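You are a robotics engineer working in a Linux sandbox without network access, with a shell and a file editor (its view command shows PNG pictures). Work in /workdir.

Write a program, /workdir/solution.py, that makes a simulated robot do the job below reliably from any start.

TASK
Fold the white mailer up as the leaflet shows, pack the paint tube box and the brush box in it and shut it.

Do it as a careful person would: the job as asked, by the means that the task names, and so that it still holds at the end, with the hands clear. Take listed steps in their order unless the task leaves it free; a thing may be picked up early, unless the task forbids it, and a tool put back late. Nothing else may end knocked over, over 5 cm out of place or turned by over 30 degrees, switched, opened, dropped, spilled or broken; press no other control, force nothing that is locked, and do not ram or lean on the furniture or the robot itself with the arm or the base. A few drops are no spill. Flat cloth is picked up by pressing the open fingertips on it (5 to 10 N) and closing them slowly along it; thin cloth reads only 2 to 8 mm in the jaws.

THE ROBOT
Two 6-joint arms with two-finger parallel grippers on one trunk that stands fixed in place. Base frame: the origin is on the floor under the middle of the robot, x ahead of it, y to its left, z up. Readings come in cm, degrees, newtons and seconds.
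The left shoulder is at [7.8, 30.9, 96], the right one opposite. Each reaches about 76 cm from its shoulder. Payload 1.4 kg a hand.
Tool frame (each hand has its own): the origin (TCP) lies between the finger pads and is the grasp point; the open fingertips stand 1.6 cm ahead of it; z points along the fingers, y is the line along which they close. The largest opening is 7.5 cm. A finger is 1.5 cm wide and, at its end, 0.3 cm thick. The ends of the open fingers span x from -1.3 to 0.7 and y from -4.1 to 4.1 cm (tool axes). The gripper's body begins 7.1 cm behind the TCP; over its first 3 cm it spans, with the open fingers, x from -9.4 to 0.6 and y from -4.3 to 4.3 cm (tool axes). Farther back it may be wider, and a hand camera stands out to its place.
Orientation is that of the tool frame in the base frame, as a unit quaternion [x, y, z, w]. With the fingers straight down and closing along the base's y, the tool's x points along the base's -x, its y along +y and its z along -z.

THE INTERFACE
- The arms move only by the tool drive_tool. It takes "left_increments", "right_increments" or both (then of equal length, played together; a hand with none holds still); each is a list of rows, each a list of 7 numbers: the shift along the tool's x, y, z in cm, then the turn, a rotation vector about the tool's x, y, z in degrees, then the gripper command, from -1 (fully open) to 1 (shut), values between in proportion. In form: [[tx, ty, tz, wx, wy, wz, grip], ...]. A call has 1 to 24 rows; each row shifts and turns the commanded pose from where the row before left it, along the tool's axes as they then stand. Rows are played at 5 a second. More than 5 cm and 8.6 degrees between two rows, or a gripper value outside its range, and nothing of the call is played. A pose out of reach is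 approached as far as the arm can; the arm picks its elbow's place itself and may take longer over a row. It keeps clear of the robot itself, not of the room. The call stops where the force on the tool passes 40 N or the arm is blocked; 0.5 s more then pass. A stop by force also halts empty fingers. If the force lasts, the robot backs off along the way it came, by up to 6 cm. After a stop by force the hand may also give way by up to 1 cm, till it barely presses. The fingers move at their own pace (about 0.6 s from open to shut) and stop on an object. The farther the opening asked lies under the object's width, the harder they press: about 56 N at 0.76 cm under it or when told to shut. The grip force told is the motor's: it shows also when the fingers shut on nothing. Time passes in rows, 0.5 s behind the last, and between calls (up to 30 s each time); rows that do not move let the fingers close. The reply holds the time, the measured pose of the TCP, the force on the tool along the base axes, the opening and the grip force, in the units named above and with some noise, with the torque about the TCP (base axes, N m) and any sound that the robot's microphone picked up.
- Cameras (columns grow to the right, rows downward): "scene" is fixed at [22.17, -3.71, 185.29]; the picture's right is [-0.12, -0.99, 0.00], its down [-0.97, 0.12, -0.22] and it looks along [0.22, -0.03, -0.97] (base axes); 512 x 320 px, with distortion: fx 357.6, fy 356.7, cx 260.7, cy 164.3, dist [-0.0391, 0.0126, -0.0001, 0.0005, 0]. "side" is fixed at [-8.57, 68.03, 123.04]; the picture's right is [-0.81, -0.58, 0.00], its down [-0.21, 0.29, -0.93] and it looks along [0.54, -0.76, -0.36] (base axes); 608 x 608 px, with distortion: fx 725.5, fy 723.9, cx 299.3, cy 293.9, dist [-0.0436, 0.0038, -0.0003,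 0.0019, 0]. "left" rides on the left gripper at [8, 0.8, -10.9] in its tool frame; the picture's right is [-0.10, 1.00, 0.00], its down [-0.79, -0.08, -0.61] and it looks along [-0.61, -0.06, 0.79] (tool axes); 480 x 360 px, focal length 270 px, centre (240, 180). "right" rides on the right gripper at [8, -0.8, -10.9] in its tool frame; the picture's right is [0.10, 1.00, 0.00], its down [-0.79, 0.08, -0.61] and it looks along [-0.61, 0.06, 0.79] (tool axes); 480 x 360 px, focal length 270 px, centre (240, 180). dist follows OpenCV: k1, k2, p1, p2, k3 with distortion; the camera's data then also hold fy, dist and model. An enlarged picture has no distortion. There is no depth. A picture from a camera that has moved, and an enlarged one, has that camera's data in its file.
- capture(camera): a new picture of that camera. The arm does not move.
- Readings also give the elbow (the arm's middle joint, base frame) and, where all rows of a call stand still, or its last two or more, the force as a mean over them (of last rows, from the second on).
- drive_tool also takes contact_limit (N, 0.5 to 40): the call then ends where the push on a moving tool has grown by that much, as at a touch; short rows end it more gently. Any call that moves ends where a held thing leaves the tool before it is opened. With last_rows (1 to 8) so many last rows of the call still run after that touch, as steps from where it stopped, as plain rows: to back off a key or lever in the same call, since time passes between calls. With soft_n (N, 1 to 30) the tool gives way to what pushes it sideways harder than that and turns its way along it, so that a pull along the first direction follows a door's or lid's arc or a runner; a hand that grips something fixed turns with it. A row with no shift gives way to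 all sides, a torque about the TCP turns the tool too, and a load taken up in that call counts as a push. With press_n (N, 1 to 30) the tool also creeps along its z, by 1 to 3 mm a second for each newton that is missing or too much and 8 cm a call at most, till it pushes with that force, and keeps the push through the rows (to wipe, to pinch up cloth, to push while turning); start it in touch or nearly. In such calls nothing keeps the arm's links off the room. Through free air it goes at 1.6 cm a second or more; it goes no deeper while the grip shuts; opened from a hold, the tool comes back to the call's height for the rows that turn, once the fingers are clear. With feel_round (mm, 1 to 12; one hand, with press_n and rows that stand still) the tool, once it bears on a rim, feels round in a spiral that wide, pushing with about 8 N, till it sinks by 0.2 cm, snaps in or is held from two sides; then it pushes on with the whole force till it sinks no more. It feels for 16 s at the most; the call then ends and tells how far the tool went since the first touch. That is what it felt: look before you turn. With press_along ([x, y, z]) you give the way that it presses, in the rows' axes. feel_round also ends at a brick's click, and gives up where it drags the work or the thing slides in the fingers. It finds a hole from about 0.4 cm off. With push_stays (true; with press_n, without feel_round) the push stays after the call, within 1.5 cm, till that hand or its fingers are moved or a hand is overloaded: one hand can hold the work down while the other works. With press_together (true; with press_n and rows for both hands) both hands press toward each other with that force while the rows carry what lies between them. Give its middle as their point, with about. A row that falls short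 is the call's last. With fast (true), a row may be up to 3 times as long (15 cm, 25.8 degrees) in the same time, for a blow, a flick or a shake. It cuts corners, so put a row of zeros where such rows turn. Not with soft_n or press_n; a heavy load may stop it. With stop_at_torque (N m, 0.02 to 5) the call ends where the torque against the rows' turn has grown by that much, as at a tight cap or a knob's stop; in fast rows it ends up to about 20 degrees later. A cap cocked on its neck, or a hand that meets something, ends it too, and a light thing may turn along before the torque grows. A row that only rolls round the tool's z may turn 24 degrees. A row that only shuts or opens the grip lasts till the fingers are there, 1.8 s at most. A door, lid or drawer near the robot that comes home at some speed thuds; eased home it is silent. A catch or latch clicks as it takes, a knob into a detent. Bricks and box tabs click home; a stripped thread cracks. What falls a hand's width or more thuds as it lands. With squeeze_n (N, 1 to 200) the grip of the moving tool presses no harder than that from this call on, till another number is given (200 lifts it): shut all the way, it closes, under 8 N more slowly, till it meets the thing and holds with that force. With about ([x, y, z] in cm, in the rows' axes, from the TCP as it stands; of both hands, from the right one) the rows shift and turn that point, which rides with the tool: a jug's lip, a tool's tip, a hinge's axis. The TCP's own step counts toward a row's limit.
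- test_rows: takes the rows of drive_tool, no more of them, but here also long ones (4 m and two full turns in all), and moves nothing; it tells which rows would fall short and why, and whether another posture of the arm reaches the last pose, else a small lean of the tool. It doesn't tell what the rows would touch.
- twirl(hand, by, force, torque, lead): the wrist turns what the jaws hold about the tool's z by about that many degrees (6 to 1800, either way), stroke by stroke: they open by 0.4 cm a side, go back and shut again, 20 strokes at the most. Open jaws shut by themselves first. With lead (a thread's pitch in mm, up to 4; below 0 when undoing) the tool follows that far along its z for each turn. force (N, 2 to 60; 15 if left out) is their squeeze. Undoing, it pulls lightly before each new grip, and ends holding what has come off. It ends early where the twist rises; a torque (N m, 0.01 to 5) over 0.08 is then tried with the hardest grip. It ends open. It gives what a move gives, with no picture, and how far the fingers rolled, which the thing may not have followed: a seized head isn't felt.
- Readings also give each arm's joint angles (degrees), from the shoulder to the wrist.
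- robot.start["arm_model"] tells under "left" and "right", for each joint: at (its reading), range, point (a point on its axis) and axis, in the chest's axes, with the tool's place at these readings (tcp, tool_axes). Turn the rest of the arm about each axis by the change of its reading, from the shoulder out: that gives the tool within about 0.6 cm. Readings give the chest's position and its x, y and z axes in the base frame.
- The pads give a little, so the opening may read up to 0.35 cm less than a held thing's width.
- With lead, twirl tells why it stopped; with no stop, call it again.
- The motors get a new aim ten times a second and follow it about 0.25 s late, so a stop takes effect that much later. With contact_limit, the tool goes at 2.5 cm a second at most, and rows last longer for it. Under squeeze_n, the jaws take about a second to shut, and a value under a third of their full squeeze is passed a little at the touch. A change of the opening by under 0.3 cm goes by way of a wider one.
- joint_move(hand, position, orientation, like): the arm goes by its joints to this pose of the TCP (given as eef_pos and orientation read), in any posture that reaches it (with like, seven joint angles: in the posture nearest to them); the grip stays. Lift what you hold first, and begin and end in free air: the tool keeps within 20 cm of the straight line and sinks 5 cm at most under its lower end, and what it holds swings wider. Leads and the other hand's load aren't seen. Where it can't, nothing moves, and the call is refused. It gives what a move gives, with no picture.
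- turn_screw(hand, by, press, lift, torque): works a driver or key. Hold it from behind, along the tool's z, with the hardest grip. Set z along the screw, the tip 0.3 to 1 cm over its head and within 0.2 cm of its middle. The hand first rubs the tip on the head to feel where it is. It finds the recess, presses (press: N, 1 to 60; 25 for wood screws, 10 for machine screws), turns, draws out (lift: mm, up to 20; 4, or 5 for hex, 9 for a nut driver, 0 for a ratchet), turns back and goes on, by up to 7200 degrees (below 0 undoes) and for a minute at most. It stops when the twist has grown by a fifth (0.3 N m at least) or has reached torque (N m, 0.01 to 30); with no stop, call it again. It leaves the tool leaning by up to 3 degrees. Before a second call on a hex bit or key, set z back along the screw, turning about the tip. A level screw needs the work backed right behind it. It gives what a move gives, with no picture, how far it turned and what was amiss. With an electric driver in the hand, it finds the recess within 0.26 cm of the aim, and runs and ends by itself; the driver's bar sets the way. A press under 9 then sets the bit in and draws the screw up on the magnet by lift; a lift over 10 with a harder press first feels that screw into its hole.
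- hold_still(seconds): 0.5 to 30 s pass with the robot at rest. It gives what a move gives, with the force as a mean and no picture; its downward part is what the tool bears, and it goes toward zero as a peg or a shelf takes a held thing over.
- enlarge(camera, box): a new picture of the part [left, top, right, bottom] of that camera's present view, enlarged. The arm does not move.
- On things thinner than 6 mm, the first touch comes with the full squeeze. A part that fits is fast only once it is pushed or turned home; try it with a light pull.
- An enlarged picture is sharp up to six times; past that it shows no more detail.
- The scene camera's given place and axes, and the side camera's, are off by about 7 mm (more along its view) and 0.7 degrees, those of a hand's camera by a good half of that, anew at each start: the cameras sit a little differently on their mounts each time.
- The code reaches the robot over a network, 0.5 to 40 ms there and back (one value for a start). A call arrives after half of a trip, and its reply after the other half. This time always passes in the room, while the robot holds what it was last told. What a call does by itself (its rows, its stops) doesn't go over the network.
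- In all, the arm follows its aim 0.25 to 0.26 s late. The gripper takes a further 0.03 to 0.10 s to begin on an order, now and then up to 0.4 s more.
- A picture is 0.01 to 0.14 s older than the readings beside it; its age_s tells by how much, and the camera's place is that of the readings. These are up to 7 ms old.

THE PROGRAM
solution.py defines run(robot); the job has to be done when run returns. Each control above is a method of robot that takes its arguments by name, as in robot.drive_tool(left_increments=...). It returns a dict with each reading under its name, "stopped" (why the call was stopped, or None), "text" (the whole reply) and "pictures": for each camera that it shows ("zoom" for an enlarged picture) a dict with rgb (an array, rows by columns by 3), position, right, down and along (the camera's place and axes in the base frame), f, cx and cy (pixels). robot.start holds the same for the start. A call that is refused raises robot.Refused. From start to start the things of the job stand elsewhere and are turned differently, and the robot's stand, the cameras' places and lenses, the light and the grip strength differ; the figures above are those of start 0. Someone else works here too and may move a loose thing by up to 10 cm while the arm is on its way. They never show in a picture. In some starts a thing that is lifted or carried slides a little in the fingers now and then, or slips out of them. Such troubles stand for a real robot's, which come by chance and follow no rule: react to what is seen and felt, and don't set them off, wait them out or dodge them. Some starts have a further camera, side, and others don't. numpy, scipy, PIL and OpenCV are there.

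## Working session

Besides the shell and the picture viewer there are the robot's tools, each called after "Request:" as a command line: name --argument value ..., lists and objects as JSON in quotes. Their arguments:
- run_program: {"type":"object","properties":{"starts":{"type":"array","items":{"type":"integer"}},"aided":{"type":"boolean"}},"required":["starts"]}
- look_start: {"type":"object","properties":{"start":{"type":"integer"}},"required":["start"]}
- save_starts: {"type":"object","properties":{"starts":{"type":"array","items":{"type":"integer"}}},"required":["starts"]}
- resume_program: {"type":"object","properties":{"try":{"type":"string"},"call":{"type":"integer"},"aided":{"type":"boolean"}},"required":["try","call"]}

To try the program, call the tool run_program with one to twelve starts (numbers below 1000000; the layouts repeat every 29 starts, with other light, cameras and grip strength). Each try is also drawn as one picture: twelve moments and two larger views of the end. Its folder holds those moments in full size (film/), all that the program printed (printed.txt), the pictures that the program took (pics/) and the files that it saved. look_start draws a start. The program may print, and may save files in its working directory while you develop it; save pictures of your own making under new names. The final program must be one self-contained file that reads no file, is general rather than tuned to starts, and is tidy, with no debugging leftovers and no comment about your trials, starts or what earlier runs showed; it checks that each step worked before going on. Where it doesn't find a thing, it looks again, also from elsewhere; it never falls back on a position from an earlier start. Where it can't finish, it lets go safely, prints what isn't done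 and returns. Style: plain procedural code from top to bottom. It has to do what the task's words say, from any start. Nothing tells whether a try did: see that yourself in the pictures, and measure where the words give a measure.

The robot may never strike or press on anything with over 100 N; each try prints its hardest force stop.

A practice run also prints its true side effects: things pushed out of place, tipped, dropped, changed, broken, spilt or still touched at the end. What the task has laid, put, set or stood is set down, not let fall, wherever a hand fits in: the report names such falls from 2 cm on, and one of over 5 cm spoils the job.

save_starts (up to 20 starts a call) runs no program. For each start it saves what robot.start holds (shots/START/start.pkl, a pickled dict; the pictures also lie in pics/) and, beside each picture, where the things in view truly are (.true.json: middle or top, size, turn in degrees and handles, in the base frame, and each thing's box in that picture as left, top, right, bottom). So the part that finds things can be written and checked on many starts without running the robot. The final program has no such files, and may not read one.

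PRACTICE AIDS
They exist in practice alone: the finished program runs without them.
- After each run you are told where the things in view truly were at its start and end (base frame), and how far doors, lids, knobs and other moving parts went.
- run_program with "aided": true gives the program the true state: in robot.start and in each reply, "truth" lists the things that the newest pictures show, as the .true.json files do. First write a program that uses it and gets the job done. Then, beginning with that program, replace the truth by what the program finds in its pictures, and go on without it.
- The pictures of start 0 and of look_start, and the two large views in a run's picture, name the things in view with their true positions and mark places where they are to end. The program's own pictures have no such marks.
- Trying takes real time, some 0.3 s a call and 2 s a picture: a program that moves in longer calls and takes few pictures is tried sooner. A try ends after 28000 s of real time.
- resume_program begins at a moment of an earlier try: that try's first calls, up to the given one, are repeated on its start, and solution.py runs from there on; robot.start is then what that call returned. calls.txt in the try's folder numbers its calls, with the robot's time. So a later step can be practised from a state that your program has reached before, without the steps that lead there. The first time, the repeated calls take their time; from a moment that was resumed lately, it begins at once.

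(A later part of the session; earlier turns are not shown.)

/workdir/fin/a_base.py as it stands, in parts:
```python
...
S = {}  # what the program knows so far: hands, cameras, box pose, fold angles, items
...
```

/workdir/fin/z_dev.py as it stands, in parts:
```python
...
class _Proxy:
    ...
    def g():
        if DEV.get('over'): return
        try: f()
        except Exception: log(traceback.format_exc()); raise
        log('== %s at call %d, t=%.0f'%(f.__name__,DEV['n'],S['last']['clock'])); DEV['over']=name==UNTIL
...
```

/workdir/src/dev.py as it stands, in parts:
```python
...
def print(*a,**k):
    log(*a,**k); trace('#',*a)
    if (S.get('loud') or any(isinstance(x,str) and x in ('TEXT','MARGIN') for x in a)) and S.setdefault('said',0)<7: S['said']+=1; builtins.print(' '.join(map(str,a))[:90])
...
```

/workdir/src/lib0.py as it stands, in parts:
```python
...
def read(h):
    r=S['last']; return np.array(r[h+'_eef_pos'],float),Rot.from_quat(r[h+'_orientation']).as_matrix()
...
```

Request:
run_program --starts '[74,89,76,60]' --aided true

```text
start 74: the program ran to its end; ended at 415 s after 209 calls; force stops 2, the hardest at 40 N; side effects: none; picture: runs/073_start74/film.png
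truly, at the start (base frame, cm): white mailer middle [46.7, 13.9, 74.1], turned -108.0 degrees; paint tube box middle [63.0, -9.7, 76.0], turned -144.0 degrees; white mailer inside top [47.1, 13.8, 74.3], turned -108.0 degrees; brush box middle [63.8, 34.2, 75.5], turned 6.0 degrees; white mailer left front ear middle [43.4, 25.3, 74.1], turned to -0.0 degrees (shut 90.0, open 0.0); white mailer left inner wall middle [51.8, 29.4, 74.1], turned to -0.0 degrees (shut 90.0, open 0.0)
truly, at the end (base frame, cm): white mailer middle [38.4, -10.4, 74.1], turned -104.0 degrees; paint tube box middle [53.4, -36.0, 76.0], turned -180.0 degrees; white mailer inside top [38.7, -10.5, 74.3], turned -104.0 degrees; brush box middle [53.6, 48.5, 75.5], turned 0.0 degrees; white mailer left inner wall middle [41.2, 1.2, 80.9], turned to 32.2 degrees (shut 90.0, open 0.0); white mailer left front ear middle [36.9, -1.6, 77.0], turned to 83.3 degrees (shut 90.0, open 0.0); white mailer tuck flap middle [44.1, -11.8, 89.5], turned to -0.2 degrees (shut 90.0, open 0.0); white mailer left wall top middle [41.1, 0.9, 78.2], turned to 3.3 degrees (shut 90.0, open 0.0); white mailer left lid wing middle [45.6, -3.0, 83.3], turned to 1.2 degrees (shut 90.0, open 0.0); white mailer left outer wall middle [40.7, -0.8, 76.1], turned to 50.8 degrees (shut 90.0, open 0.0); white mailer left back ear middle [42.9, -3.4, 76.6], turned to 93.4 degrees (shut 90.0, open 0.0); white mailer front wall middle [33.2, -9.2, 76.4], turned to 68.4 degrees (shut 90.0, open 0.0); white mailer right lid wing middle [41.4, -20.3, 83.3], turned to 1.0 degrees (shut 90.0, open 0.0); white mailer lid middle [43.5, -11.7, 83.3], turned to 1.1 degrees (shut 90.0, open 0.0); white mailer back wall middle [42.9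, -11.5, 76.6], turned to 83.8 degrees (shut 90.0, open 0.0); white mailer right back ear middle [40.6, -21.1, 76.4], turned to -0.9 degrees (shut 90.0, open 0.0)
truly, parts that move: white mailer left front ear turns from 90 (shut) to 0 (open) degrees: -0 at the start, -8.2 to 172 on the way, 83.3 at the end; white mailer left inner wall turns from 90 (shut) to 0 (open) degrees: -0 at the start, -0 to 129.6 on the way, 32.2 at the end; white mailer front wall turns from 90 (shut) to 0 (open) degrees: 0 at the start, 0 to 140.5 on the way, 68.4 at the end; white mailer right front ear turns from 90 (shut) to 0 (open) degrees: -0 at the start, -0 to 0.2 on the way, 0.2 at the end; white mailer left outer wall turns from 90 (shut) to 0 (open) degrees: -0 at the start, -0 to 90.5 on the way, 50.8 at the end; white mailer left wall top turns from 90 (shut) to 0 (open) degrees: -0 at the start, -40.6 to 81.9 on the way, 3.3 at the end; white mailer right outer wall turns from 90 (shut) to 0 (open) degrees: -0 at the start, -3.2 to 8.3 on the way, 1.2 at the end; white mailer right inner wall turns from 90 (shut) to 0 (open) degrees: 0 at the start, 0 to 33.7 on the way, 16.1 at the end
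54 scoop:27 TEXT ['stopped in row 4 (right hand): the force on the tool passed its limit a
55 scoop:27 TEXT ['stopped in row 6 (right hand): the force on the tool passed its limit a
164 press_rim:8 TEXT ['stopped in row 24 (left hand): the arm was blocked; the commanded p
165 press_rim:8 TEXT ['stopped in row 12 (left hand): the arm was blocked; the commanded p
171 press_rim:8 TEXT ['stopped in row 24 (left hand): the arm was blocked; the commanded p
172 press_rim:8 TEXT ['stopped in row 13 (left hand): the arm was blocked; the commanded p
179 press_rim:8 TEXT ['stopped in row 24 (left hand): the arm was blocked; the commanded p
180 press_rim:8 TEXT ['stopped in row 14 (left hand): the arm was blocked; the commanded p
Stopped: the left side wall does not click home. Not done: roll the first side wall, change hands, fold the other two ears, roll the other side wall, pack the two boxes, fold the wings, fold the tuck flap, shut the lid

start 89: the program ran to its end; ended at 399 s after 202 calls; force stops 0; side effects: none; picture: runs/073_start89/film.png
truly, at the start (base frame, cm): white mailer middle [48.6, 7.9, 74.1], turned -111.0 degrees; paint tube box middle [59.6, -8.8, 76.0], turned -159.0 degrees; white mailer inside top [48.9, 7.8, 74.3], turned -111.0 degrees; brush box middle [48.8, 35.7, 75.5], turned -42.0 degrees; white mailer right inner wall middle [42.8, -7.3, 74.1], turned to -0.0 degrees (shut 90.0, open 0.0); white mailer right wall top middle [43.8, -4.8, 74.1], turned to -0.0 degrees (shut 90.0, open 0.0); white mailer left front ear middle [45.8, 19.5, 74.1], turned to -0.0 degrees (shut 90.0, open 0.0)
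truly, at the end (base frame, cm): white mailer middle [40.7, -11.6, 74.1], turned -105.0 degrees; paint tube box middle [55.2, -35.1, 76.0], turned -179.0 degrees; white mailer inside top [41.1, -11.7, 74.3], turned -105.0 degrees; brush box middle [55.3, 40.5, 75.5], turned 0.0 degrees; white mailer left inner wall middle [43.7, 0.0, 80.9], turned to 32.0 degrees (shut 90.0, open 0.0); white mailer tuck flap middle [46.4, -13.1, 89.5], turned to -0.4 degrees (shut 90.0, open 0.0); white mailer left front ear middle [39.4, -2.8, 77.0], turned to 84.0 degrees (shut 90.0, open 0.0); white mailer left wall top middle [43.6, -0.3, 78.2], turned to 2.6 degrees (shut 90.0, open 0.0); white mailer left lid wing middle [48.0, -4.3, 83.3], turned to 1.3 degrees (shut 90.0, open 0.0); white mailer left outer wall middle [43.2, -2.0, 76.1], turned to 50.9 degrees (shut 90.0, open 0.0); white mailer front wall middle [35.6, -10.3, 76.4], turned to 68.9 degrees (shut 90.0, open 0.0); white mailer left back ear middle [45.4, -4.6, 76.6], turned to 92.1 degrees (shut 90.0, open 0.0); white mailer right lid wing middle [43.6, -21.6, 83.3], turned to 0.5 degrees (shut 90.0, open 0.0); white mailer lid middle [45.8, -12.9, 83.3], turned to 0.4 degrees (shut 90.0, open 0.0); white mailer back wall middle [45.2, -12.8, 76.6], turned to 84.1 degrees (shut 90.0, open 0.0); white mailer right back ear middle [42.7, -22.3, 76.4], turned to -0.9 degrees (shut 90.0, open 0.0)
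truly, parts that move: white mailer right inner wall turns from 90 (shut) to 0 (open) degrees: -0 at the start, -0 to 28.9 on the way, 12.7 at the end; white mailer right wall top turns from 90 (shut) to 0 (open) degrees: -0 at the start, -0 to 10.6 on the way, 1.1 at the end; white mailer left front ear turns from 90 (shut) to 0 (open) degrees: -0 at the start, -15.1 to 172 on the way, 84 at the end; white mailer front wall turns from 90 (shut) to 0 (open) degrees: 0 at the start, 0 to 143.7 on the way, 68.9 at the end; white mailer right front ear turns from 90 (shut) to 0 (open) degrees: -0 at the start, -0 to 0.2 on the way, 0.2 at the end; white mailer left outer wall turns from 90 (shut) to 0 (open) degrees: -0 at the start, -0 to 90.7 on the way, 50.9 at the end; white mailer left wall top turns from 90 (shut) to 0 (open) degrees: -0 at the start, -37.5 to 97.5 on the way, 2.6 at the end; white mailer right outer wall turns from 90 (shut) to 0 (open) degrees: -0 at the start, -0.1 to 5.8 on the way, 1.2 at the end
157 press_rim:8 TEXT ['stopped in row 24 (left hand): the arm was blocked; the commanded p
158 press_rim:8 TEXT ['stopped in row 12 (left hand): the arm was blocked; the commanded p
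164 press_rim:8 TEXT ['stopped in row 24 (left hand): the arm was blocked (hand on somethi
165 press_rim:8 TEXT ['stopped in row 13 (left hand): the arm was blocked (hand on somethi
172 press_rim:8 TEXT ['stopped in row 24 (left hand): the arm was blocked; the commanded p
181 press_rim:8 TEXT ['stopped in row 18 (left hand): the arm was blocked; the commanded p
188 press_rim:8 TEXT ['stopped in row 24 (left hand): the arm was blocked; the commanded p
189 press_rim:8 TEXT ['stopped in row 19 (left hand): the arm was blocked; the commanded p
Stopped: the left side wall does not click home. Not done: roll the first side wall, change hands, fold the other two ears, roll the other side wall, pack the two boxes, fold the wings, fold the tuck flap, shut the lid

start 76: the program ran to its end; ended at 407 s after 206 calls; force stops 0; side effects: none; picture: runs/073_start76/film.png
truly, at the start (base frame, cm): white mailer middle [33.4, 14.0, 74.1], turned -117.0 degrees; paint tube box middle [56.4, -4.9, 76.0], turned -140.0 degrees; white mailer inside top [33.8, 13.8, 74.3], turned -117.0 degrees; brush box middle [54.0, 27.9, 75.5], turned -34.0 degrees; white mailer left front ear middle [32.0, 25.8, 74.1], turned to -0.0 degrees (shut 90.0, open 0.0); white mailer left outer wall middle [38.4, 23.6, 74.1], turned to -0.0 degrees (shut 90.0, open 0.0); white mailer front wall middle [27.4, 17.1, 74.1], turned to 0.0 degrees (shut 90.0, open 0.0); white mailer left wall top middle [39.7, 26.1, 74.1], turned to -0.0 degrees (shut 90.0, open 0.0); white mailer left inner wall middle [40.9, 28.5, 74.1], turned to -0.0 degrees (shut 90.0, open 0.0); white mailer left back ear middle [43.9, 19.7, 74.1], turned to 0.0 degrees (shut 90.0, open 0.0); white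 mailer back wall middle [39.5, 10.8, 74.1], turned to -0.0 degrees (shut 90.0, open 0.0); white mailer right front ear middle [23.0, 8.3, 74.1], turned to -0.0 degrees (shut 90.0, open 0.0); white mailer right outer wall middle [28.5, 4.4, 74.1], turned to -0.0 degrees (shut 90.0, open 0.0); white mailer left lid wing middle [49.6, 15.7, 74.1], turned to 0.0 degrees (shut 90.0, open 0.0); white mailer lid middle [45.5, 7.8, 74.1], turned to -0.0 degrees (shut 90.0, open 0.0); white mailer right back ear middle [34.9, 2.2, 74.1], turned to 0.0 degrees (shut 90.0, open 0.0)
truly, at the end (base frame, cm): white mailer middle [39.4, 11.9, 74.1], turned -77.0 degrees; paint tube box middle [50.1, -35.3, 76.0], turned -180.0 degrees; white mailer inside top [39.8, 12.0, 74.3], turned -77.0 degrees; brush box middle [50.0, 46.6, 75.5], turned 0.0 degrees; white mailer right inner wall middle [42.2, 0.3, 80.9], turned to 37.4 degrees (shut 90.0, open 0.0); white mailer right front ear middle [37.8, 3.2, 77.0], turned to 88.7 degrees (shut 90.0, open 0.0); white mailer right wall top middle [42.1, 0.6, 78.2], turned to 0.5 degrees (shut 90.0, open 0.0); white mailer tuck flap middle [45.3, 13.2, 89.5], turned to -0.2 degrees (shut 90.0, open 0.0); white mailer right lid wing middle [46.7, 4.4, 83.3], turned to 1.0 degrees (shut 90.0, open 0.0); white mailer right outer wall middle [41.7, 2.3, 76.1], turned to 51.1 degrees (shut 90.0, open 0.0); white mailer front wall middle [34.2, 10.7, 76.4], turned to 66.9 degrees (shut 90.0, open 0.0); white mailer right back ear middle [44.0, 4.8, 76.6], turned to 91.2 degrees (shut 90.0, open 0.0); white mailer left lid wing middle [42.6, 21.8, 83.3], turned to 1.0 degrees (shut 90.0, open 0.0); white mailer lid middle [44.7, 13.1, 83.2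], turned to 1.3 degrees (shut 90.0, open 0.0); white mailer back wall middle [44.0, 13.0, 76.6], turned to 83.2 degrees (shut 90.0, open 0.0); white mailer left back ear middle [41.7, 22.6, 76.4], turned to -0.9 degrees (shut 90.0, open 0.0)
truly, parts that move: white mailer left front ear turns from 90 (shut) to 0 (open) degrees: -0 at the start, -1 to 0.2 on the way, -1 at the end; white mailer left outer wall turns from 90 (shut) to 0 (open) degrees: -0 at the start, -0.8 to 7.9 on the way, 0.1 at the end; white mailer front wall turns from 90 (shut) to 0 (open) degrees: 0 at the start, 0 to 139.8 on the way, 66.9 at the end; white mailer left wall top turns from 90 (shut) to 0 (open) degrees: -0 at the start, -0 to 10.5 on the way, 1.1 at the end; white mailer left inner wall turns from 90 (shut) to 0 (open) degrees: -0 at the start, -0 to 30.8 on the way, 14.4 at the end; white mailer left back ear turns from 90 (shut) to 0 (open) degrees: 0 at the start, -10.6 to 1.1 on the way, -0.9 at the end; white mailer back wall turns from 90 (shut) to 0 (open) degrees: -0 at the start, -0 to 141.3 on the way, 83.2 at the end; white mailer right front ear turns from 90 (shut) to 0 (open) degrees: -0 at the start, -6.7 to 172 on the way, 88.7 at the end
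153 press_rim:8 TEXT ['stopped in row 24 (right hand): the arm was blocked; the commanded 
154 press_rim:8 TEXT ['stopped in row 12 (right hand): the arm was blocked; the commanded 
160 press_rim:8 TEXT ['stopped in row 24 (right hand): the arm was blocked; the commanded 
161 press_rim:8 TEXT ['stopped in row 12 (right hand): the arm was blocked; the commanded 
167 press_rim:8 TEXT ['stopped in row 24 (right hand): the arm was blocked (hand on someth
168 press_rim:8 TEXT ['stopped in row 13 (right hand): the arm was blocked (hand on someth
176 press_rim:8 TEXT ['stopped in row 24 (right hand): the arm was blocked; the commanded 
184 press_rim:8 TEXT ['stopped in row 24 (right hand): the arm was blocked; the commanded 
Stopped: the right side wall does not click home. Not done: roll the first side wall, change hands, fold the other two ears, roll the other side wall, pack the two boxes, fold the wings, fold the tuck flap, shut the lid

start 60: the program ran to its end; ended at 399 s after 199 calls; force stops 0; side effects: none; picture: runs/073_start60/film.png
truly, at the start (base frame, cm): white mailer middle [48.6, 7.9, 74.1], turned -111.0 degrees; paint tube box middle [59.6, -8.8, 76.0], turned -159.0 degrees; white mailer inside top [48.9, 7.8, 74.3], turned -111.0 degrees; brush box middle [48.8, 35.7, 75.5], turned -42.0 degrees; white mailer right inner wall middle [42.8, -7.3, 74.1], turned to -0.0 degrees (shut 90.0, open 0.0); white mailer left front ear middle [45.8, 19.5, 74.1], turned to -0.0 degrees (shut 90.0, open 0.0); white mailer right wall top middle [43.8, -4.8, 74.1], turned to -0.0 degrees (shut 90.0, open 0.0)
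truly, at the end (base frame, cm): white mailer middle [39.4, -11.7, 74.1], turned -105.0 degrees; paint tube box middle [54.9, -35.6, 76.0], turned -179.0 degrees; white mailer inside top [39.7, -11.8, 74.3], turned -105.0 degrees; brush box middle [55.7, 41.3, 75.5], turned 1.0 degrees; white mailer left inner wall middle [42.4, -0.2, 80.8], turned to 36.5 degrees (shut 90.0, open 0.0); white mailer left front ear middle [37.9, -2.9, 77.0], turned to 87.9 degrees (shut 90.0, open 0.0); white mailer tuck flap middle [45.2, -13.3, 89.5], turned to -0.1 degrees (shut 90.0, open 0.0); white mailer left wall top middle [42.4, -0.3, 78.2], turned to 3.9 degrees (shut 90.0, open 0.0); white mailer left outer wall middle [41.9, -2.1, 76.0], turned to 49.8 degrees (shut 90.0, open 0.0); white mailer left lid wing middle [46.9, -4.4, 83.3], turned to 1.1 degrees (shut 90.0, open 0.0); white mailer front wall middle [34.2, -10.3, 76.4], turned to 65.7 degrees (shut 90.0, open 0.0); white mailer left back ear middle [44.1, -4.7, 76.6], turned to 92.0 degrees (shut 90.0, open 0.0); white mailer right lid wing middle [42.3, -21.7, 83.3], turned to 1.0 degrees (shut 90.0, open 0.0); white mailer lid middle [44.6, -13.1, 83.2], turned to 0.8 degrees (shut 90.0, open 0.0); white mailer back wall middle [43.9, -12.9, 76.6], turned to 83.2 degrees (shut 90.0, open 0.0); white mailer right back ear middle [41.4, -22.4, 76.4], turned to -0.9 degrees (shut 90.0, open 0.0)
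truly, parts that move: white mailer right inner wall turns from 90 (shut) to 0 (open) degrees: -0 at the start, -0 to 26.2 on the way, 11.6 at the end; white mailer left front ear turns from 90 (shut) to 0 (open) degrees: -0 at the start, -3.7 to 172 on the way, 87.9 at the end; white mailer right wall top turns from 90 (shut) to 0 (open) degrees: -0 at the start, -0 to 14.2 on the way, 2.5 at the end; white mailer front wall turns from 90 (shut) to 0 (open) degrees: 0 at the start, 0 to 137.5 on the way, 65.7 at the end; white mailer right front ear turns from 90 (shut) to 0 (open) degrees: -0 at the start, -0 to 0.2 on the way, 0.2 at the end; white mailer left outer wall turns from 90 (shut) to 0 (open) degrees: -0 at the start, -0 to 90.6 on the way, 49.8 at the end; white mailer left wall top turns from 90 (shut) to 0 (open) degrees: -0 at the start, -39.8 to 91 on the way, 3.9 at the end; white mailer left inner wall turns from 90 (shut) to 0 (open) degrees: 0 at the start, 0 to 129.7 on the way, 36.5 at the end
154 press_rim:8 TEXT ['stopped in row 24 (left hand): the arm was blocked; the commanded p
155 press_rim:8 TEXT ['stopped in row 12 (left hand): the arm was blocked; the commanded p
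161 press_rim:8 TEXT ['stopped in row 24 (left hand): the arm was blocked (hand on somethi
162 press_rim:8 TEXT ['stopped in row 13 (left hand): the arm was blocked (hand on somethi
169 press_rim:8 TEXT ['stopped in row 24 (left hand): the arm was blocked; the commanded p
170 press_rim:8 TEXT ['stopped in row 18 (left hand): the arm was blocked; the commanded p
177 press_rim:8 TEXT ['stopped in row 24 (left hand): the arm was blocked; the commanded p
186 press_rim:8 TEXT ["left hand out of reach, approached as far as the arm can: row 17 (r
Stopped: the left side wall does not click home. Not done: roll the first side wall, change hands, fold the other two ears, roll the other side wall, pack the two boxes, fold the wings, fold the tuck flap, shut the lid
```

```bash
cd /workdir && for s in 89 76; do echo == $s; grep -E "roll_side|press_rim" runs/073_start$s/trace.txt | head -13 | cut -c1-230; done; grep scoop runs/073_start74/trace.txt | cut -c1-200;  grep -E "scoop:2[57]" runs/073_start{89,76,60}/trace.txt | cut -c1-230
```

```text
== 89
144 roll_side:3 l [0.7 9.2 8.5] e[0.5 0.4 0.1] F[-1  2  0] g0.00 r [ 4.6 -1.9 10.5] e[-0.1 -0.3 -0.7] F[ 1  2 13] g0.23 | back=87 front=86 Lbe=94 Lfe=92 Lin=6 Lout=78 Ltop=7 @40.9 -9.9 y-10 t0
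145 roll_side:8 l [0.6 6.8 5.2] e[ 0.4 -0.3  0.4] F[-1  0  3] g5.09 r [ 4.5 -1.9 10.5] e[-0.2 -0.3 -0.7] F[ 2  1 13] g0.23 | back=87 front=86 Lbe=94 Lfe=93 Lin=12 Lout=90 Ltop=72 @40.9 -9.9 y-10 t0
146 roll_side:9 l [0.8 6.5 2.9] e[ 0.6 -0.7  0.6] F[0 0 2] g4.11 r [ 4.5 -1.9 10.5] e[-0.2 -0.3 -0.7] F[ 1  1 13] g0.23 | back=87 front=86 Lbe=90 Lfe=90 Lin=35 Lout=88 Ltop=98 @40.9 -9.9 y-10 t0
147 roll_side:11 l [0.9 7.6 3.2] e[ 0.7 -0.4  0.7] F[ 3 -4  0] g0.87 r [ 4.5 -1.9 10.5] e[-0.2 -0.3 -0.7] F[ 2  1 13] g0.23 | back=87 front=86 Lbe=89 Lfe=89 Lin=112 Lout=90 Ltop=68 @40.9 -9.9 y-10 t0
148 roll_side:20 l [0.8 7.8 3. ] e[ 0.6 -0.2  1.5] F[-4  3  4] g0.93 r [ 4.5 -1.6 10.5] e[-0.2 -0.3 -0.7] F[ 1  0 14] g0.23 | back=87 front=86 Lbe=90 Lfe=90 Lin=110 Lout=90 Ltop=70 @40.9 -9.9 y-10 t0
149 roll_side:22 l [0.9 7.9 3.2] e[ 0.7 -0.   0.7] F[-1  0  1] g0.93 r [ 4.5 -1.6 10.5] e[-0.2 -0.3 -0.7] F[ 1  1 14] g0.23 | back=87 front=86 Lbe=90 Lfe=90 Lin=110 Lout=90 Ltop=71 @40.9 -9.9 y-10 t0
150 roll_side:24 l [0.7 7.2 2.9] e[ 0.5 -0.6  0.5] F[-2  0  0] g2.99 r [ 4.5 -1.6 10.5] e[-0.2 -0.3 -0.7] F[ 1  1 13] g0.23 | back=87 front=86 Lbe=89 Lfe=89 Lin=84 Lout=87 Ltop=66 @40.9 -9.9 y-10 t0
151 press_rim:8 l [-0.3  8.1  4. ] e[-0.5  0.  -0.9] F[ 1 -1 14] g1.58 r [ 4.4 -1.6 10.5] e[-0.3 -0.4 -0.7] F[ 1  1 14] g0.23 | back=88 front=85 Lbe=89 Lfe=89 Lin=98 Lout=86 Ltop=48 @40.9 -9.9 y-10 t0
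152 press_rim:8 l [0.2 8.2 4.5] e[-0.   0.6 -0.7] F[-1  1 -1] g2.41 r [ 4.4 -1.6 10.5] e[-0.3 -0.4 -0.7] F[ 2  0 12] g0.23 | back=88 front=85 Lbe=89 Lfe=88 Lin=74 Lout=81 Ltop=53 @40.9 -9.9 y-10 t0
153 roll_side:27 l [0.1 6.6 3.4] e[-0.1 -0.5  1.1] F[-8  6  8] g4.68 r [ 4.4 -1.6 10.5] e[-0.3 -0.4 -0.7] F[ 2  1 13] g0.23 | back=89 front=93 Lbe=89 Lfe=133 Lin=120 Lout=80 @40.9 -9.9 y-10 t1
154 roll_side:11 l [0.5 6.9 3.6] e[ 0.3 -1.   1.1] F[-1 -2  4] g4.67 r [ 4.4 -1.6 10.5] e[-0.3 -0.4 -0.7] F[ 2  2 13] g0.23 | back=89 front=91 Lbe=89 Lfe=125 Lin=121 Lout=80 @41.0 -9.9 y-11 t0
155 roll_side:22 l [0.4 6.8 3.4] e[ 0.2 -1.2  0.9] F[-3  1  3] g4.67 r [ 4.4 -1.6 10.5] e[-0.3 -0.4 -0.7] F[ 2  1 13] g0.23 | back=89 front=92 Lbe=89 Lfe=129 Lin=121 Lout=81 @41.0 -9.9 y-11 t0
156 roll_side:24 l [0.4 6.6 3.4] e[ 0.2 -1.2  1. ] F[-3  2  3] g4.65 r [ 4.4 -1.6 10.5] e[-0.3 -0.4 -0.7] F[ 1  1 12] g0.23 | back=90 front=93 Lbe=89 Lfe=127 Lin=121 Lout=83 @41.0 -9.9 y-11 t1
== 76
146 roll_side:3 l [ 4.7  1.8 10.7] e[-0.   0.3 -0.4] F[ 1 -3 14] g0.22 r [ 0.2 -9.4  8.2] e[ 0.  -0.6 -0.2] F[-1 -2  0] g0.02 | back=86 front=82 lid=3 Rbe=94 Rfe=95 Rin=5 Rout=82 Rtop=6 @39.1 11.1 y12 t0
147 roll_side:8 l [ 4.7  1.8 10.7] e[-0.   0.3 -0.4] F[ 1 -1 13] g0.22 r [ 0.3 -6.9  5. ] e[0.1 0.3 0.2] F[-1 -1  3] g5.06 | back=86 front=82 lid=3 Rbe=94 Rfe=95 Rin=12 Rout=88 Rtop=74 @39.1 11.1 y12 t0
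148 roll_side:9 l [ 4.7  1.8 10.7] e[-0.   0.3 -0.4] F[ 1 -1 14] g0.22 r [ 0.7 -6.7  2.9] e[0.5 0.4 0.6] F[-1 -1  2] g4.14 | back=86 front=82 lid=3 Rbe=93 Rfe=90 Rin=44 Rout=87 Rtop=87 @39.1 11.1 y12 t0
149 roll_side:11 l [ 4.6  1.8 10.7] e[-0.1  0.3 -0.4] F[ 1 -1 14] g0.22 r [ 0.7 -8.2  3. ] e[ 0.5 -0.2  0.5] F[3 2 0] g0.83 | back=86 front=82 lid=3 Rbe=89 Rfe=89 Rin=113 Rout=90 Rtop=67 @39.1 11.1 y12 t0
150 roll_side:20 l [ 4.6  2.  10.7] e[-0.1  0.3 -0.5] F[ 1  0 15] g0.22 r [ 0.7 -7.8  2.9] e[0.5 0.2 1.4] F[-3 -2  3] g0.92 | back=86 front=82 lid=3 Rbe=89 Rfe=89 Rin=112 Rout=90 Rtop=68 @39.1 11.1 y12 t0
151 roll_side:22 l [ 4.6  2.  10.8] e[-0.1  0.3 -0.4] F[ 1  0 16] g0.22 r [ 0.8 -7.9  3. ] e[0.6 0.1 0.5] F[ 2  0 -1] g0.92 | back=86 front=82 lid=3 Rbe=89 Rfe=89 Rin=112 Rout=90 Rtop=68 @39.1 11.1 y12 t0
152 roll_side:24 l [ 4.6  2.  10.7] e[-0.1  0.3 -0.4] F[ 2 -1 13] g0.22 r [ 0.6 -7.2  3. ] e[0.4 0.6 0.6] F[ 0 -1  1] g3.03 | back=86 front=82 lid=3 Rbe=89 Rfe=88 Rin=86 Rout=86 Rtop=62 @39.1 11.1 y12 t0
# 153 press_rim:8 TEXT ['stopped in row 24 (right hand): the arm was blocked; the commanded pose is now the measured one']
# 154 press_rim:8 TEXT ['stopped in row 12 (right hand): the arm was blocked; the commanded pose is now the measured one']
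154 press_rim:8 l [ 4.9  1.8 11.2] e[0. 0. 0.] F[ 0 -1  0] g0.22 r [ 0.2 -8.1  4.8] e[0. 0. 0.] F[0 1 0] g1.09 | back=87 front=82 Rbe=90 Rfe=89 Rin=143 Rout=90 Rtop=-7 @39.4 11.1 y12 t0
155 press_rim:8 l [ 4.7  1.9 11.1] e[-0.2  0.1 -0.1] F[0 0 2] g0.22 r [-0.2 -8.2  4.4] e[-0.4 -0.6 -0.8] F[ 0 -1 -1] g2.38 | back=87 front=82 Rbe=90 Rfe=88 Rin=102 Rout=79 Rtop=17 @39.1 11.2 y12 t0
156 roll_side:27 l [ 5.   2.1 11.1] e[ 0.1  0.3 -0.1] F[0 2 2] g0.22 r [-0.1 -6.3  3.3] e[-0.3  0.9  1. ] F[-2 -5  8] g4.67 | back=89 front=93 Rbe=90 Rfe=147 Rin=120 Rout=79 Rtop=-4 @39.7 11.7 y12 t0
157 roll_side:11 l [ 5.2  2.2 11.1] e[ 0.3  0.4 -0.1] F[1 1 2] g0.22 r [ 0.5 -6.4  3.4] e[0.3 1.5 0.9] F[1 1 2] g4.67 | back=90 front=91 Rbe=90 Rfe=139 Rin=126 Rout=80 Rtop=-10 @40.0 11.9 y12 t0
44 scoop:11 l [1.2 6.  7.3] e[-0.  -0.   0.3] F[-2 -1 -1] g3.98 r [  1.7 -18.4   4.3] e[-0.1  0.1  0.1] F[ 0 -2  0] g3.01 |  @46.7 13.9 y-18 t0
# 47 scoop:13 sc 178/0 moved [-0.  -0.1] e [0.3 0.4] -0.5 |  @46.7 13.9 y-18 t0
48 scoop:16 l [1.2 5.9 1. ] e[ 0.  -0.1 -0. ] F[0 0 1] g3.98 r [  1.9 -18.2   0.9] e[0.  0.  0.1] F[-1  0  0] g3.01 |  @46.7 13.9 y-18 t0
49 scoop:17 l [1.1 6.3 0.4] e[-0.1  0.3  0.1] F[-1  0 12] g3.98 r [  1.9 -17.1   0.1] e[ 0.   0.  -0.2] F[-1 -3  0] g3.03 |  @46.7 13.9 y-18 t0
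50 scoop:19 l [1.1 6.3 0.4] e[-0.1  0.3  0.1] F[ 0  1 13] g3.98 r [  1.9 -18.5   1.6] e[ 0.1 -0.1 -0. ] F[1 2 0] g3.04 | Rin=1 Rtop=1 @46.7 13.9 y-18 t0
51 scoop:20 l [1.1 6.3 0.4] e[-0.1  0.3  0.1] F[ 1  1 12] g3.98 r [  1.7 -17.2   0.3] e[-0.1 -0.  -0.2] F[-1 -4  1] g3.04 | Rin=1 Rtop=1 @46.7 13.9 y-18 t0
52 scoop:22 l [1.1 6.3 0.4] e[-0.1  0.3  0.1] F[ 0  0 12] g3.98 r [  2.2 -16.8   2.9] e[-0.1  0.2  0.3] F[ 0 -1 -1] g3.03 | Rin=4 Rout=8 Rtop=5 @46.7 13.9 y-18 t0
53 scoop:25 l [1.1 6.3 0.4] e[-0.1  0.3  0.1] F[-1  0 13] g3.98 r [  2.7 -16.1   1.4] e[ 0.4 -1.4 -0.5] F[ 0 -4  2] g3.04 | Rin=4 Rout=4 Rtop=5 @46.7 13.9 y-18 t0
# 54 scoop:27 TEXT ['stopped in row 4 (right hand): the force on the tool passed its limit at 40 N (the readings are from after the']
# 55 scoop:27 TEXT ['stopped in row 6 (right hand): the force on the tool passed its limit at 40 N (the readings are from after the']
55 scoop:27 l [1.1 6.2 0.6] e[0. 0. 0.] F[1 1 0] g3.98 r [  3.  -16.1   0.7] e[0. 0. 0.] F[0 1 1] g1.22 | Rin=10 Rtop=10 @46.8 14.1 y-18 t0
56 scoop:28 l [1.2 6.1 6.7] e[ 0.   0.1 -0.3] F[ 0  0 -1] g3.98 r [  3.1 -16.1   0.8] e[0. 0. 0.] F[ 0 -1  1] g1.22 | Rin=10 Rtop=9 @46.8 14.1 y-18 t0
# 59 scoop:33 sc 171/0 moved [0.1 0.3] e [0.3 0.4] -0.3 | Rin=10 Rtop=9 @46.8 14.1 y-18 t0
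runs/073_start89/trace.txt:43 scoop:25 l [1.  6.3 0.1] e[-0.2  0.3 -0.1] F[-1  1 11] g3.95 r [  2.6 -15.6   1.9] e[ 0.4 -0.9 -0.1] F[ -4 -10   7] g3.05 | Rin=5 Rout=6 Rtop=5 @48.6 8.0 y-21 t0
runs/073_start89/trace.txt:44 scoop:27 l [1.  6.3 0.1] e[-0.2  0.3 -0.1] F[ 0  1 11] g3.95 r [  3.1 -14.9   1.5] e[ 0.8 -0.1  0.7] F[ 0 -4  3] g0.21 | Rin=29 Rtop=11 @48.6 8.1 y-21 t0
runs/073_start76/trace.txt:43 scoop:25 l [ 2.5 15.4  1.9] e[ 0.3  0.7 -0.1] F[1 3 1] g3.00 r [ 1.2 -6.5  0.3] e[ 0.  -0.5  0.1] F[-1 -5 16] g4.00 | Lin=7 Lout=7 Ltop=7 @33.5 14.0 y-27 t0
runs/073_start76/trace.txt:44 scoop:27 l [ 2.8 15.7  1.6] e[0.5 0.9 0.9] F[0 1 3] g0.19 r [ 1.2 -6.5  0.3] e[ 0.  -0.5  0.1] F[-1 -5 16] g4.00 | Lin=31 Ltop=9 @33.5 14.0 y-28 t0
runs/073_start60/trace.txt:43 scoop:25 l [ 1.   6.3 -0. ] e[-0.2  0.3 -0.3] F[ 0  0 10] g4.02 r [  2.9 -15.5   1.8] e[ 0.6 -0.8 -0.2] F[ 0 -6  4] g3.01 | Rin=6 Rout=5 Rtop=6 @48.6 8.0 y-21 t0
runs/073_start60/trace.txt:44 scoop:27 l [ 1.   6.3 -0. ] e[-0.2  0.3 -0.3] F[0 0 9] g4.02 r [  3.1 -14.8   1.4] e[ 0.8 -0.   0.7] F[-2 -3  3] g0.25 | Rin=26 Rtop=14 @48.5 8.1 y-21 t0
```

```bash
cd /workdir && cat > /tmp/t.py <<'EOF'
import glob,numpy as np
src=''.join(open(f).read() for f in sorted(glob.glob('/workdir/fin/[a-i]_*.py')))
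G={}; exec(src,G); S=G['S']; np.set_printoptions(precision=1,suppress=True)
for h in G['HANDS']: S[h]={'errors':np.zeros(12),'mount':np.zeros(3)}
L=[(41,-5,-1),(46,5,1),(49,8,-21),(47,10,-12),(32,8,10),(37,7,2),(46,-5,23),(28,5,-18),(32,-2,-20),(43,2,8),(38,-3,1),(40,12,-22),(37,13,-27),(43,-4,7),(30,8,-10),(49,4,1),(47,14,-18),(38,12,1),(33,14,-27),(42,-1,21)]
for i,p in enumerate(L):
    G['set_box'](*p); o=[]
    for s in (1,-1):
        h=G['HANDS'][::s][0]; g=G['pad'](s,15,1,50,30,0); q,m=G['joints_for'](h,*g[:2]); J=G['jacobian'](h,q)
        C=100*J.T@(J/G['STIFFNESS'][:,None]); v=S['box'][1][:,1]
        o+=['|',h[0],'room %.1f'%G['scoop_room'](s),'kv %.0f'%(1/(v@C@v)),'kmax %.0f'%(1/np.linalg.eigvalsh(C)[0]),'q3 %.0f'%q[2],'d %.0f'%np.linalg.norm(g[0]-G['shoulder'](h))]
    print(i,p,*o)
EOF
OMP_NUM_THREADS=1 python3 /tmp/t.py; sed -n 1,117p fin/e_look.py
```

```text
0 (41, -5, -1) | l room 4.0 kv 3 kmax 14 q3 133 d 48 | r room 4.0 kv 3 kmax 13 q3 135 d 44
1 (46, 5, 1) | l room 4.0 kv 3 kmax 11 q3 123 d 48 | r room 4.0 kv 3 kmax 12 q3 120 d 52
2 (49, 8, -21) | l room -17.4 kv 2 kmax 5 q3 66 d 55 | r room 2.5 kv 2 kmax 20 q3 135 d 51
3 (47, 10, -12) | l room -1.0 kv 2 kmax 6 q3 93 d 51 | r room 4.0 kv 2 kmax 18 q3 129 d 52
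4 (32, 8, 10) | l room -0.9 kv 4 kmax 28 q3 166 d 34 | r room 4.0 kv 3 kmax 16 q3 142 d 44
5 (37, 7, 2) | l room 4.0 kv 3 kmax 17 q3 145 d 40 | r room 4.0 kv 3 kmax 16 q3 140 d 46
6 (46, -5, 23) | l room 4.0 kv 2 kmax 20 q3 146 d 47 | r room -11.0 kv 2 kmax 5 q3 77 d 53
7 (28, 5, -18) | l room 4.0 kv 3 kmax 16 q3 140 d 37 | r room -8.4 kv 2 kmax 14 q3 177 d 35
8 (32, -2, -20) | l room 4.0 kv 3 kmax 12 q3 130 d 43 | r room -8.6 kv 4 kmax 17 q3 177 d 34
9 (43, 2, 8) | l room 4.0 kv 3 kmax 16 q3 141 d 45 | r room 4.0 kv 3 kmax 10 q3 119 d 49
10 (38, -3, 1) | l room 4.0 kv 3 kmax 17 q3 144 d 44 | r room 4.0 kv 3 kmax 15 q3 141 d 42
11 (40, 12, -22) | l room 4.0 kv 2 kmax 6 q3 93 d 46 | r room 3.1 kv 2 kmax 21 q3 149 d 47
12 (37, 13, -27) | l room 4.0 kv 2 kmax 6 q3 91 d 44 | r room 1.0 kv 2 kmax 21 q3 153 d 45
13 (43, -4, 7) | l room 4.0 kv 3 kmax 16 q3 138 d 47 | r room 4.0 kv 3 kmax 10 q3 119 d 47
14 (30, 8, -10) | l room 4.0 kv 3 kmax 17 q3 144 d 36 | r room -3.0 kv 3 kmax 18 q3 166 d 39
15 (49, 4, 1) | l room 4.0 kv 2 kmax 10 q3 115 d 51 | r room -1.2 kv 2 kmax 10 q3 112 d 54
16 (47, 14, -18) | l room -7.0 kv 2 kmax 5 q3 73 d 52 | r room 3.1 kv 2 kmax 21 q3 130 d 53
17 (38, 12, 1) | l room 4.0 kv 3 kmax 14 q3 136 d 40 | r room 4.0 kv 3 kmax 17 q3 135 d 49
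18 (33, 14, -27) | l room 4.0 kv 2 kmax 7 q3 102 d 41 | r room 0.6 kv 2 kmax 20 q3 156 d 43
19 (42, -1, 21) | l room 1.4 kv 3 kmax 19 q3 156 d 42 | r room 1.4 kv 2 kmax 7 q3 99 d 50
# ---------------------------------------------------------------- looking

STANCES = ((28, 22), (30, 36), (24, 14))  # x and |y| of places high above the table


def stance(hand, k=0):
    x, y = STANCES[k]
    return np.array([x, y * SIDE[hand], 97.0]), pointing(0, 0, 180), OPEN, ZERO


def capture(camera):
    S['last'] = reply = {**S['last'], **S['robot'].capture(camera=camera)}
    return as_view(camera, reply['pictures'][camera])


def close_up(point, radius):
    """An enlarged view of the scene camera round a point of the box frame."""
    (x, y), depth = project(S['overview'], target(point)[0])
    rows, columns = S['overview']['index'].shape
    reach = np.array([columns / rows, 1]) * radius * S['overview']['f'] / depth
    box = np.clip([[x, y] - reach, [x, y] + reach], 0, [columns, rows]).astype(int).ravel().tolist()
    S['last'] = reply = {**S['last'], **S['robot'].enlarge(camera='scene', box=box)}
    return as_view('scene', reply['pictures']['zoom'])


def set_box(x, y, yaw):
    S['box'] = np.array([x, y, TABLE]), rot(yaw * UP)


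def expect(angles):
    S['angles'].update(angles)


def find_blank(view):
    """The flat blank's pose in a view of the scene camera; the arms make way if it doesn't show."""
    for k in range(len(STANCES) + 1):
        view = seated(view)
        learn_tint([view])
        pose = sweep(tinted(view), (np.array([44, 0, TABLE]), np.eye(3)), {}, 26, 60, 1)
        spread = [1, 1, 0, 0, 0, 3] + [0] * len(HINGES)
        pose, _, _, matched, bare = fit([tinted(view)], pose, {}, spread, [[0, 0, 1, 0, 0, 0]])
        if matched > 45 + 4 * bare:
            return pose
        if k < len(STANCES):
            go({hand: stance(hand, k) for hand in HANDS}, step=4, turn=8)
            view = capture('scene')
    raise RuntimeError('the mailer is not to be seen')


def calibrate():
    """Find the blank and use it as a pattern to learn the errors of the arms and the cameras."""
    view = S['overview']
    for attempt in range(3):
        S['box'] = find_blank(view)
        S.setdefault('home', S['box'][0])
        go({hand: stance(hand) for hand in HANDS}, step=4, turn=8)
        views = []
        for v, w, azimuth, tilt, x_azimuth in ((11.5, 9, 90, 15, 130), (12, 6.5, 70, 28, 80), (14, 7, 90, 40, 150)):
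            go({hand: eased(hand, (target([0, v * s, w])[0], pointing(-azimuth * s, tilt, x_azimuth * s), OPEN))
                for hand, s in SIDE.items()}, step=3.5, turn=8)
            view = view if views else close_up([6, 0, 0], 24)
            views += [capture(hand) for hand in HANDS]
        for own in (views[::2], views[1::2]):
            learn_mount(own)
            learn_tint([seated(each) for each in own])
        S['box'], agreeing = learn_arms(views, S['box'])
        for hand in HANDS:
            S[hand]['aim'] = true_pose(hand, S[hand]['q'])
        if agreeing >= 3 - attempt // 2:
            S['scene error'] = fit([tinted(seated(view))], S['box'], {}, np.zeros(6 + len(HINGES)),
                                   [[1, 1, 1, .7, .7, .7]])[2][0]
            S['edge'] = min(table_edge(tinted(seated(S['overview']))), S['home'][0] - 6)
            return
        go({hand: stance(hand) for hand in HANDS}, step=4, turn=8)
        for hand in HANDS:
            S[hand].update(errors=np.zeros(12), aim=true_pose(hand, S[hand]['q'], np.zeros(12)))
        view = capture('scene')
    raise RuntimeError('the hand cameras do not agree on the mailer')


def best_fit(views, poses, guesses, free):
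    """The best fit from some poses and guesses of the angles: score, pose, angles and length on bare table."""
    fits = []
    for (i, pose), (k, guess) in product(enumerate(poses), enumerate(guesses)):
        angles = {**S['angles'], **guess}
        loose = [name.endswith(('outer', 'top', 'inner')) and angles.get(name, 0) < 45 for name in HINGES]
        spread = [8 if name in free else 5 if flat else 2.5 for name, flat in zip(HINGES, loose)]
        play = [[.15] * 3 + [.5] * 3 if view['camera'] in HANDS else [.05] * 3 + [.02] * 3 for view in views]
        pose, angles, _, matched, bare = fit(views, pose, angles, [.6, .6, .15, 1.2, 1.2, 1.5] + spread, play)
        fits.append((matched - 3 * bare - 10 * (i > 0) - 4 * (k > 0), pose, angles, bare))
    return max(fits, key=lambda each: each[0])


def measure(*free, guesses=({},)):
    """Find the mailer's place and the angles of some hinges anew. Returns the views."""
    before = S['box']
    for hand in HANDS:
        realign(hand)
    for reach in (0, 14, 24):
        if reach:
            whole = tinted(seated(capture('scene')))
            S['box'] = sweep(whole, before, S['angles'], reach, 3 * reach, 1)
        views = [tinted(seated(view)) for view in (close_up([3, 0, 3], 17), capture(LEFT), capture(RIGHT))]
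        score, pose, angles, bare = best_fit(views, [S['box'], sweep(views[0], S['box'], S['angles'], 4, 9, .5)],
                                             guesses, free)
        if score > 12 and bare < 10 + score / 10:
            break
    else:
        S['box'] = before
        raise RuntimeError('the mailer is not to be seen as it should be')
    set_box(*pose[0][:2], atan(pose[1][1, 0], pose[1][0, 0]))
    expect({name: angles[name] for name in free})
    if S['holder']:
        retake()
    return views
```

```bash
cd /workdir && sed -n '/^def links/,$p' fin/a_base.py; cat > /tmp/t.py <<'EOF'
import glob,numpy as np
src=''.join(open(f).read() for f in sorted(glob.glob('/workdir/fin/[a-i]_*.py')))
G={}; exec(src,G); S=G['S']; np.set_printoptions(precision=0,suppress=True)
for h in G['HANDS']: S[h]={'errors':np.zeros(12),'mount':np.zeros(3)}
L=[(41,-5,-1),(46,5,1),(49,8,-21),(47,10,-12),(32,8,10),(37,7,2),(46,-5,23),(28,5,-18),(32,-2,-20),(43,2,8),(38,-3,1),(40,12,-22),(37,13,-27),(43,-4,7),(30,8,-10),(49,4,1),(47,14,-18),(38,12,1),(33,14,-27),(42,-1,21)]
def amp(h,q):
    p,R=G['forward'](h,q); J=[]
    for d in np.eye(6)*.01:
        a,B=G['forward'](h,q+d); J.append(np.r_[(a-p)/100/np.radians(.01),G['rvec'](B@R.T)/.01])
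    M=np.linalg.inv(np.array(J))[:3]*G['STIFFNESS']*np.radians(G['LAG_UP'])
    return np.linalg.norm(M,axis=0).sum()
for i,p in enumerate(L):
    G['set_box'](*p); o=[]
    s=max((1, -1), key=lambda s: G['scoop_room'](s) + .01 * s * (S['box'][0][1] - 2))
    h=G['HANDS'][::s][0]; g=G['pad'](s,15,1,50,30,0); q,m=G['joints_for'](h,*g[:2])
    print(i,p,h[0],'room %.1f'%G['scoop_room'](s),q,'amp %.0f'%amp(h,q))
EOF
OMP_NUM_THREADS=1 python3 /tmp/t.py
```

```text
def links(hand, q):
    """Shoulder, elbow and the two wrist points, and the pose of the TCP, at joint angles q."""
    s = SIDE[hand]
    out = np.array([cos(q[0]), -s * sin(q[0]), 0])
    across = np.cross(UP, out)
    slopes = np.array([90, q[1], q[1] + q[2] - ELBOW_KINK, q[1] + q[2] + q[3]])
    ways = np.outer(sin(slopes), out) + np.outer(cos(slopes), UP)
    points = shoulder(hand) + np.cumsum(ways * [[2], [UPPER_ARM], [FOREARM], [WRIST]], 0)
    z = cos(s * (q[4] - 90)) * ways[3] + sin(s * (q[4] - 90)) * across
    x = rot(-s * q[5] * z) @ np.cross(across, ways[3])
    return points, points[3] + 4.45 * x + 16.62 * z, np.stack([x, np.cross(z, x), z], 1)


def forward(hand, q):
    return links(hand, q)[1:]


def inverse(hand, p, R):
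    """Joint angles for a pose of the TCP, and how far they lie inside the arm's reach."""
    s, z = SIDE[hand], R[:, 2]
    wrist = p - 4.45 * R[:, 0] - 16.62 * z - shoulder(hand)
    out = unit([wrist[0], wrist[1], 0])
    across = np.cross(UP, out)
    slope = atan(z @ out, z[2]) % 360
    way = sin(slope) * out + cos(slope) * UP
    far, high = (wrist - WRIST * way) @ out - 2, (wrist - WRIST * way)[2]
    span = np.hypot(far, high)
    bend = (span ** 2 - UPPER_ARM ** 2 - FOREARM ** 2) / (2 * UPPER_ARM * FOREARM)
    bend = np.degrees(np.arccos(np.clip(bend, -1, 1)))
    lift = atan(far, high) - atan(FOREARM * sin(bend), UPPER_ARM + FOREARM * cos(bend))
    x = np.cross(across, way)
    q = np.array([-s * atan(out[1], out[0]), lift, bend + ELBOW_KINK, slope - lift - bend - ELBOW_KINK,
                  90 + s * np.degrees(np.arcsin(z @ across)), -s * atan(R[:, 0] @ np.cross(z, x), R[:, 0] @ x)])
    return q, min(joint_margin(q), (UPPER_ARM + FOREARM - span) * 10)


def joint_margin(q):
    return min((q - JOINT_RANGE[:, 0]).min(), (JOINT_RANGE[:, 1] - q).min())


def reading(hand):
    """The pose of the TCP as the motors tell it."""
    last = S['last']
    return np.array(last[hand + '_eef_pos'], float), Rotation.from_quat(last[hand + '_orientation']).as_matrix()


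def joints(hand):
    return inverse(hand, *reading(hand))[0]


def jaws(hand):
    return S['last'][hand + '_finger_gap']


def true_pose(hand, q, errors=None):
    """Where the fingers' end truly is, given the arm's errors (joints, base shift, tool turn)."""
    errors = S[hand]['errors'] if errors is None else errors
    p, R = forward(hand, q + errors[:6])
    R = R @ rot(errors[9:])
    return p + errors[6:9] + R @ TIP, R


def joints_for(hand, tip, R):
    errors = S[hand]['errors']
    q, margin = inverse(hand, tip - R @ TIP - errors[6:9], R @ rot(-errors[9:]))
    return q - errors[:6], min(margin, joint_margin(q - errors[:6]))


def now(hand):
    return true_pose(hand, joints(hand))


0 (41, -5, -1) r room 4.0 [ -4.  38. 135. -33.  46.  27.] amp 9
1 (46, 5, 1) l room 4.0 [ -4.  43. 123. -25.  47.  28.] amp 9
2 (49, 8, -21) r room 2.5 [ 24.  42. 135. -52.  83.  63.] amp 9
3 (47, 10, -12) r room 4.0 [ 23.  43. 129. -47.  75.  57.] amp 8
4 (32, 8, 10) r room 4.0 [ 20.  38. 142. -47.  56.  40.] amp 9
5 (37, 7, 2) l room 4.0 [ -9.  34. 145. -36.  44.  23.] amp 10
6 (46, -5, 23) l room 4.0 [ 22.  39. 146. -61.  83.  63.] amp 9
7 (28, 5, -18) l room 4.0 [ -4.  33. 140. -15.  37.   3.] amp 10
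8 (32, -2, -20) l room 4.0 [  9.  39. 130. -22.  42.  18.] amp 9
9 (43, 2, 8) l room 4.0 [  2.  38. 141. -46.  56.  40.] amp 9
10 (38, -3, 1) r room 4.0 [ -1.  36. 141. -38.  47.  29.] amp 9
11 (40, 12, -22) l room 4.0 [-12.  53.  93.  29.  34. -17.] amp 9
12 (37, 13, -27) l room 4.0 [-12.  54.  91.  38.  34. -27.] amp 10
13 (43, -4, 7) r room 4.0 [ -3.  44. 119. -17.  43.  20.] amp 9
14 (30, 8, -10) l room 4.0 [-12.  32. 144. -17.  37.   3.] amp 10
15 (49, 4, 1) l room 4.0 [ -2.  46. 115. -22.  48.  30.] amp 8
16 (47, 14, -18) r room 3.1 [ 32.  43. 130. -49.  88.  66.] amp 8
17 (38, 12, 1) l room 4.0 [-18.  36. 136. -19.  39.  10.] amp 9
18 (33, 14, -27) l room 4.0 [-15.  49. 102.  36.  34. -32.] amp 9
19 (42, -1, 21) l room 1.4 [ 15.  38. 156. -69.  76.  58.] amp 11
```

```bash
cd /workdir && for r in runs/073_start* runs/072_start{74,76,89,60}; do echo $r; grep -E "take_lid:10" $r/log.txt | head -1 | cut -c1-150; grep -E "raise_back_off_table:9" $r/trace.txt | cut -c1-220; done
```

```text
runs/073_start60
63 take_lid:10 sc 84/1 moved [-0.2 -0. ] e [-0.9  0.1] 0.1 back 12(12) | back=12 @38.4 -1.5 y1 t0
50 raise_back_off_table:9 l [ 1.1 16.  10.1] e[-0.1 -0.   0.1] F[2 0 0] g4.02 r [  5.1 -14.6   2.1] e[0.5 0.3 0.6] F[-2  1  0] g0.25 | back=30 Rin=24 Rtop=12 @40.3 -1.5 y2 t42
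runs/073_start74
74 take_lid:10 sc 104/0 moved [0.  0.1] e [0.3 0.5] -0.7 back 13(14) | back=14 @37.7 -2.3 y1 t0
61 raise_back_off_table:9 l [ 1.2 16.   9.7] e[ 0.   0.  -0.3] F[1 0 0] g3.98 r [  4.5 -15.9   2.1] e[0.6 0.5 0.9] F[-1  0  3] g0.20 | back=34 Rin=34 Rout=-3 Rtop=12 Rwing=2 @39.4 -2.4 y-1 t44
runs/073_start76
63 take_lid:10 sc 124/0 moved [-0. -0.] e [-0.1  0.1] -0.3 back 13(13) | back=13 @30.3 1.8 y-8 t0
50 raise_back_off_table:9 l [ 4.7 15.3  2.8] e[ 0.4 -0.4  0.8] F[-2  1  2] g0.19 r [  1.4 -15.9  10.4] e[0.2 0.1 0.4] F[1 0 0] g4.00 | back=32 Lin=30 Ltop=10 @32.0 1.5 y-8 t43
runs/073_start89
63 take_lid:10 sc 115/0 moved [-0.1 -0. ] e [-1.3 -0.6] -0.2 back 12(12) | back=12 @38.9 -1.2 y1 t0
50 raise_back_off_table:9 l [ 1.3 15.9 10.1] e[ 0.1 -0.1  0.1] F[1 0 0] g3.95 r [  4.7 -14.9   2.3] e[0.3 0.2 0.5] F[-2  0  2] g0.20 | back=30 Rin=27 Rtop=10 @40.8 -1.2 y1 t42
runs/072_start74
64 take_lid:10 sc 98/0 moved [-0.  0.] e [0.3 0.5] -0.7 back 11(12) | back=12 @37.2 -1.9 y1 t0
51 raise_back_off_table:9 l [ 1.2 16.   9.7] e[-0.   0.  -0.3] F[ 1  0 -1] g4.00 r [  4.9 -14.9   2.1] e[0.4 0.4 0.5] F[-1  0  2] g0.25 | back=30 Rin=28 Rtop=9 @39.2 -1.9 y1 t42
runs/072_start76
63 take_lid:10 sc 124/0 moved [-0.  0.] e [-0.2  0. ] -0.4 back 14(13) | back=13 @30.3 1.9 y-8 t0
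50 raise_back_off_table:9 l [ 4.6 15.2  2.9] e[ 0.4 -0.4  0.8] F[-2  0  2] g0.19 r [  1.4 -16.   10.3] e[ 0.2 -0.   0.3] F[0 1 0] g3.99 | back=32 Lin=32 Ltop=10 @32.1 1.6 y-8 t43
runs/072_start89
64 take_lid:10 sc 112/0 moved [-0.  -0.1] e [-1.3 -0.6] -0.1 back 12(12) | back=12 @38.6 -1.4 y1 t0
51 raise_back_off_table:9 l [ 1.2 16.   9.8] e[-0.  -0.  -0.2] F[1 0 0] g4.00 r [  4.5 -14.7   2.1] e[0.1 0.1 0.5] F[-2  0  1] g0.21 | back=30 Rin=23 Rtop=12 @40.5 -1.5 y2 t42
runs/072_start60
63 take_lid:10 sc 82/1 moved [-0.1  0. ] e [-0.9  0.2] -1.0 back 11(11) | back=11 @38.2 -1.5 y2 t0
50 raise_back_off_table:9 l [ 1.2 16.  10.1] e[-0.  -0.   0.1] F[0 0 1] g4.01 r [  5.2 -14.1   1.8] e[0.5 0.4 0.4] F[-1  0  3] g0.28 | back=29 Rin=23 Rtop=13 @40.1 -1.5 y3 t41
```

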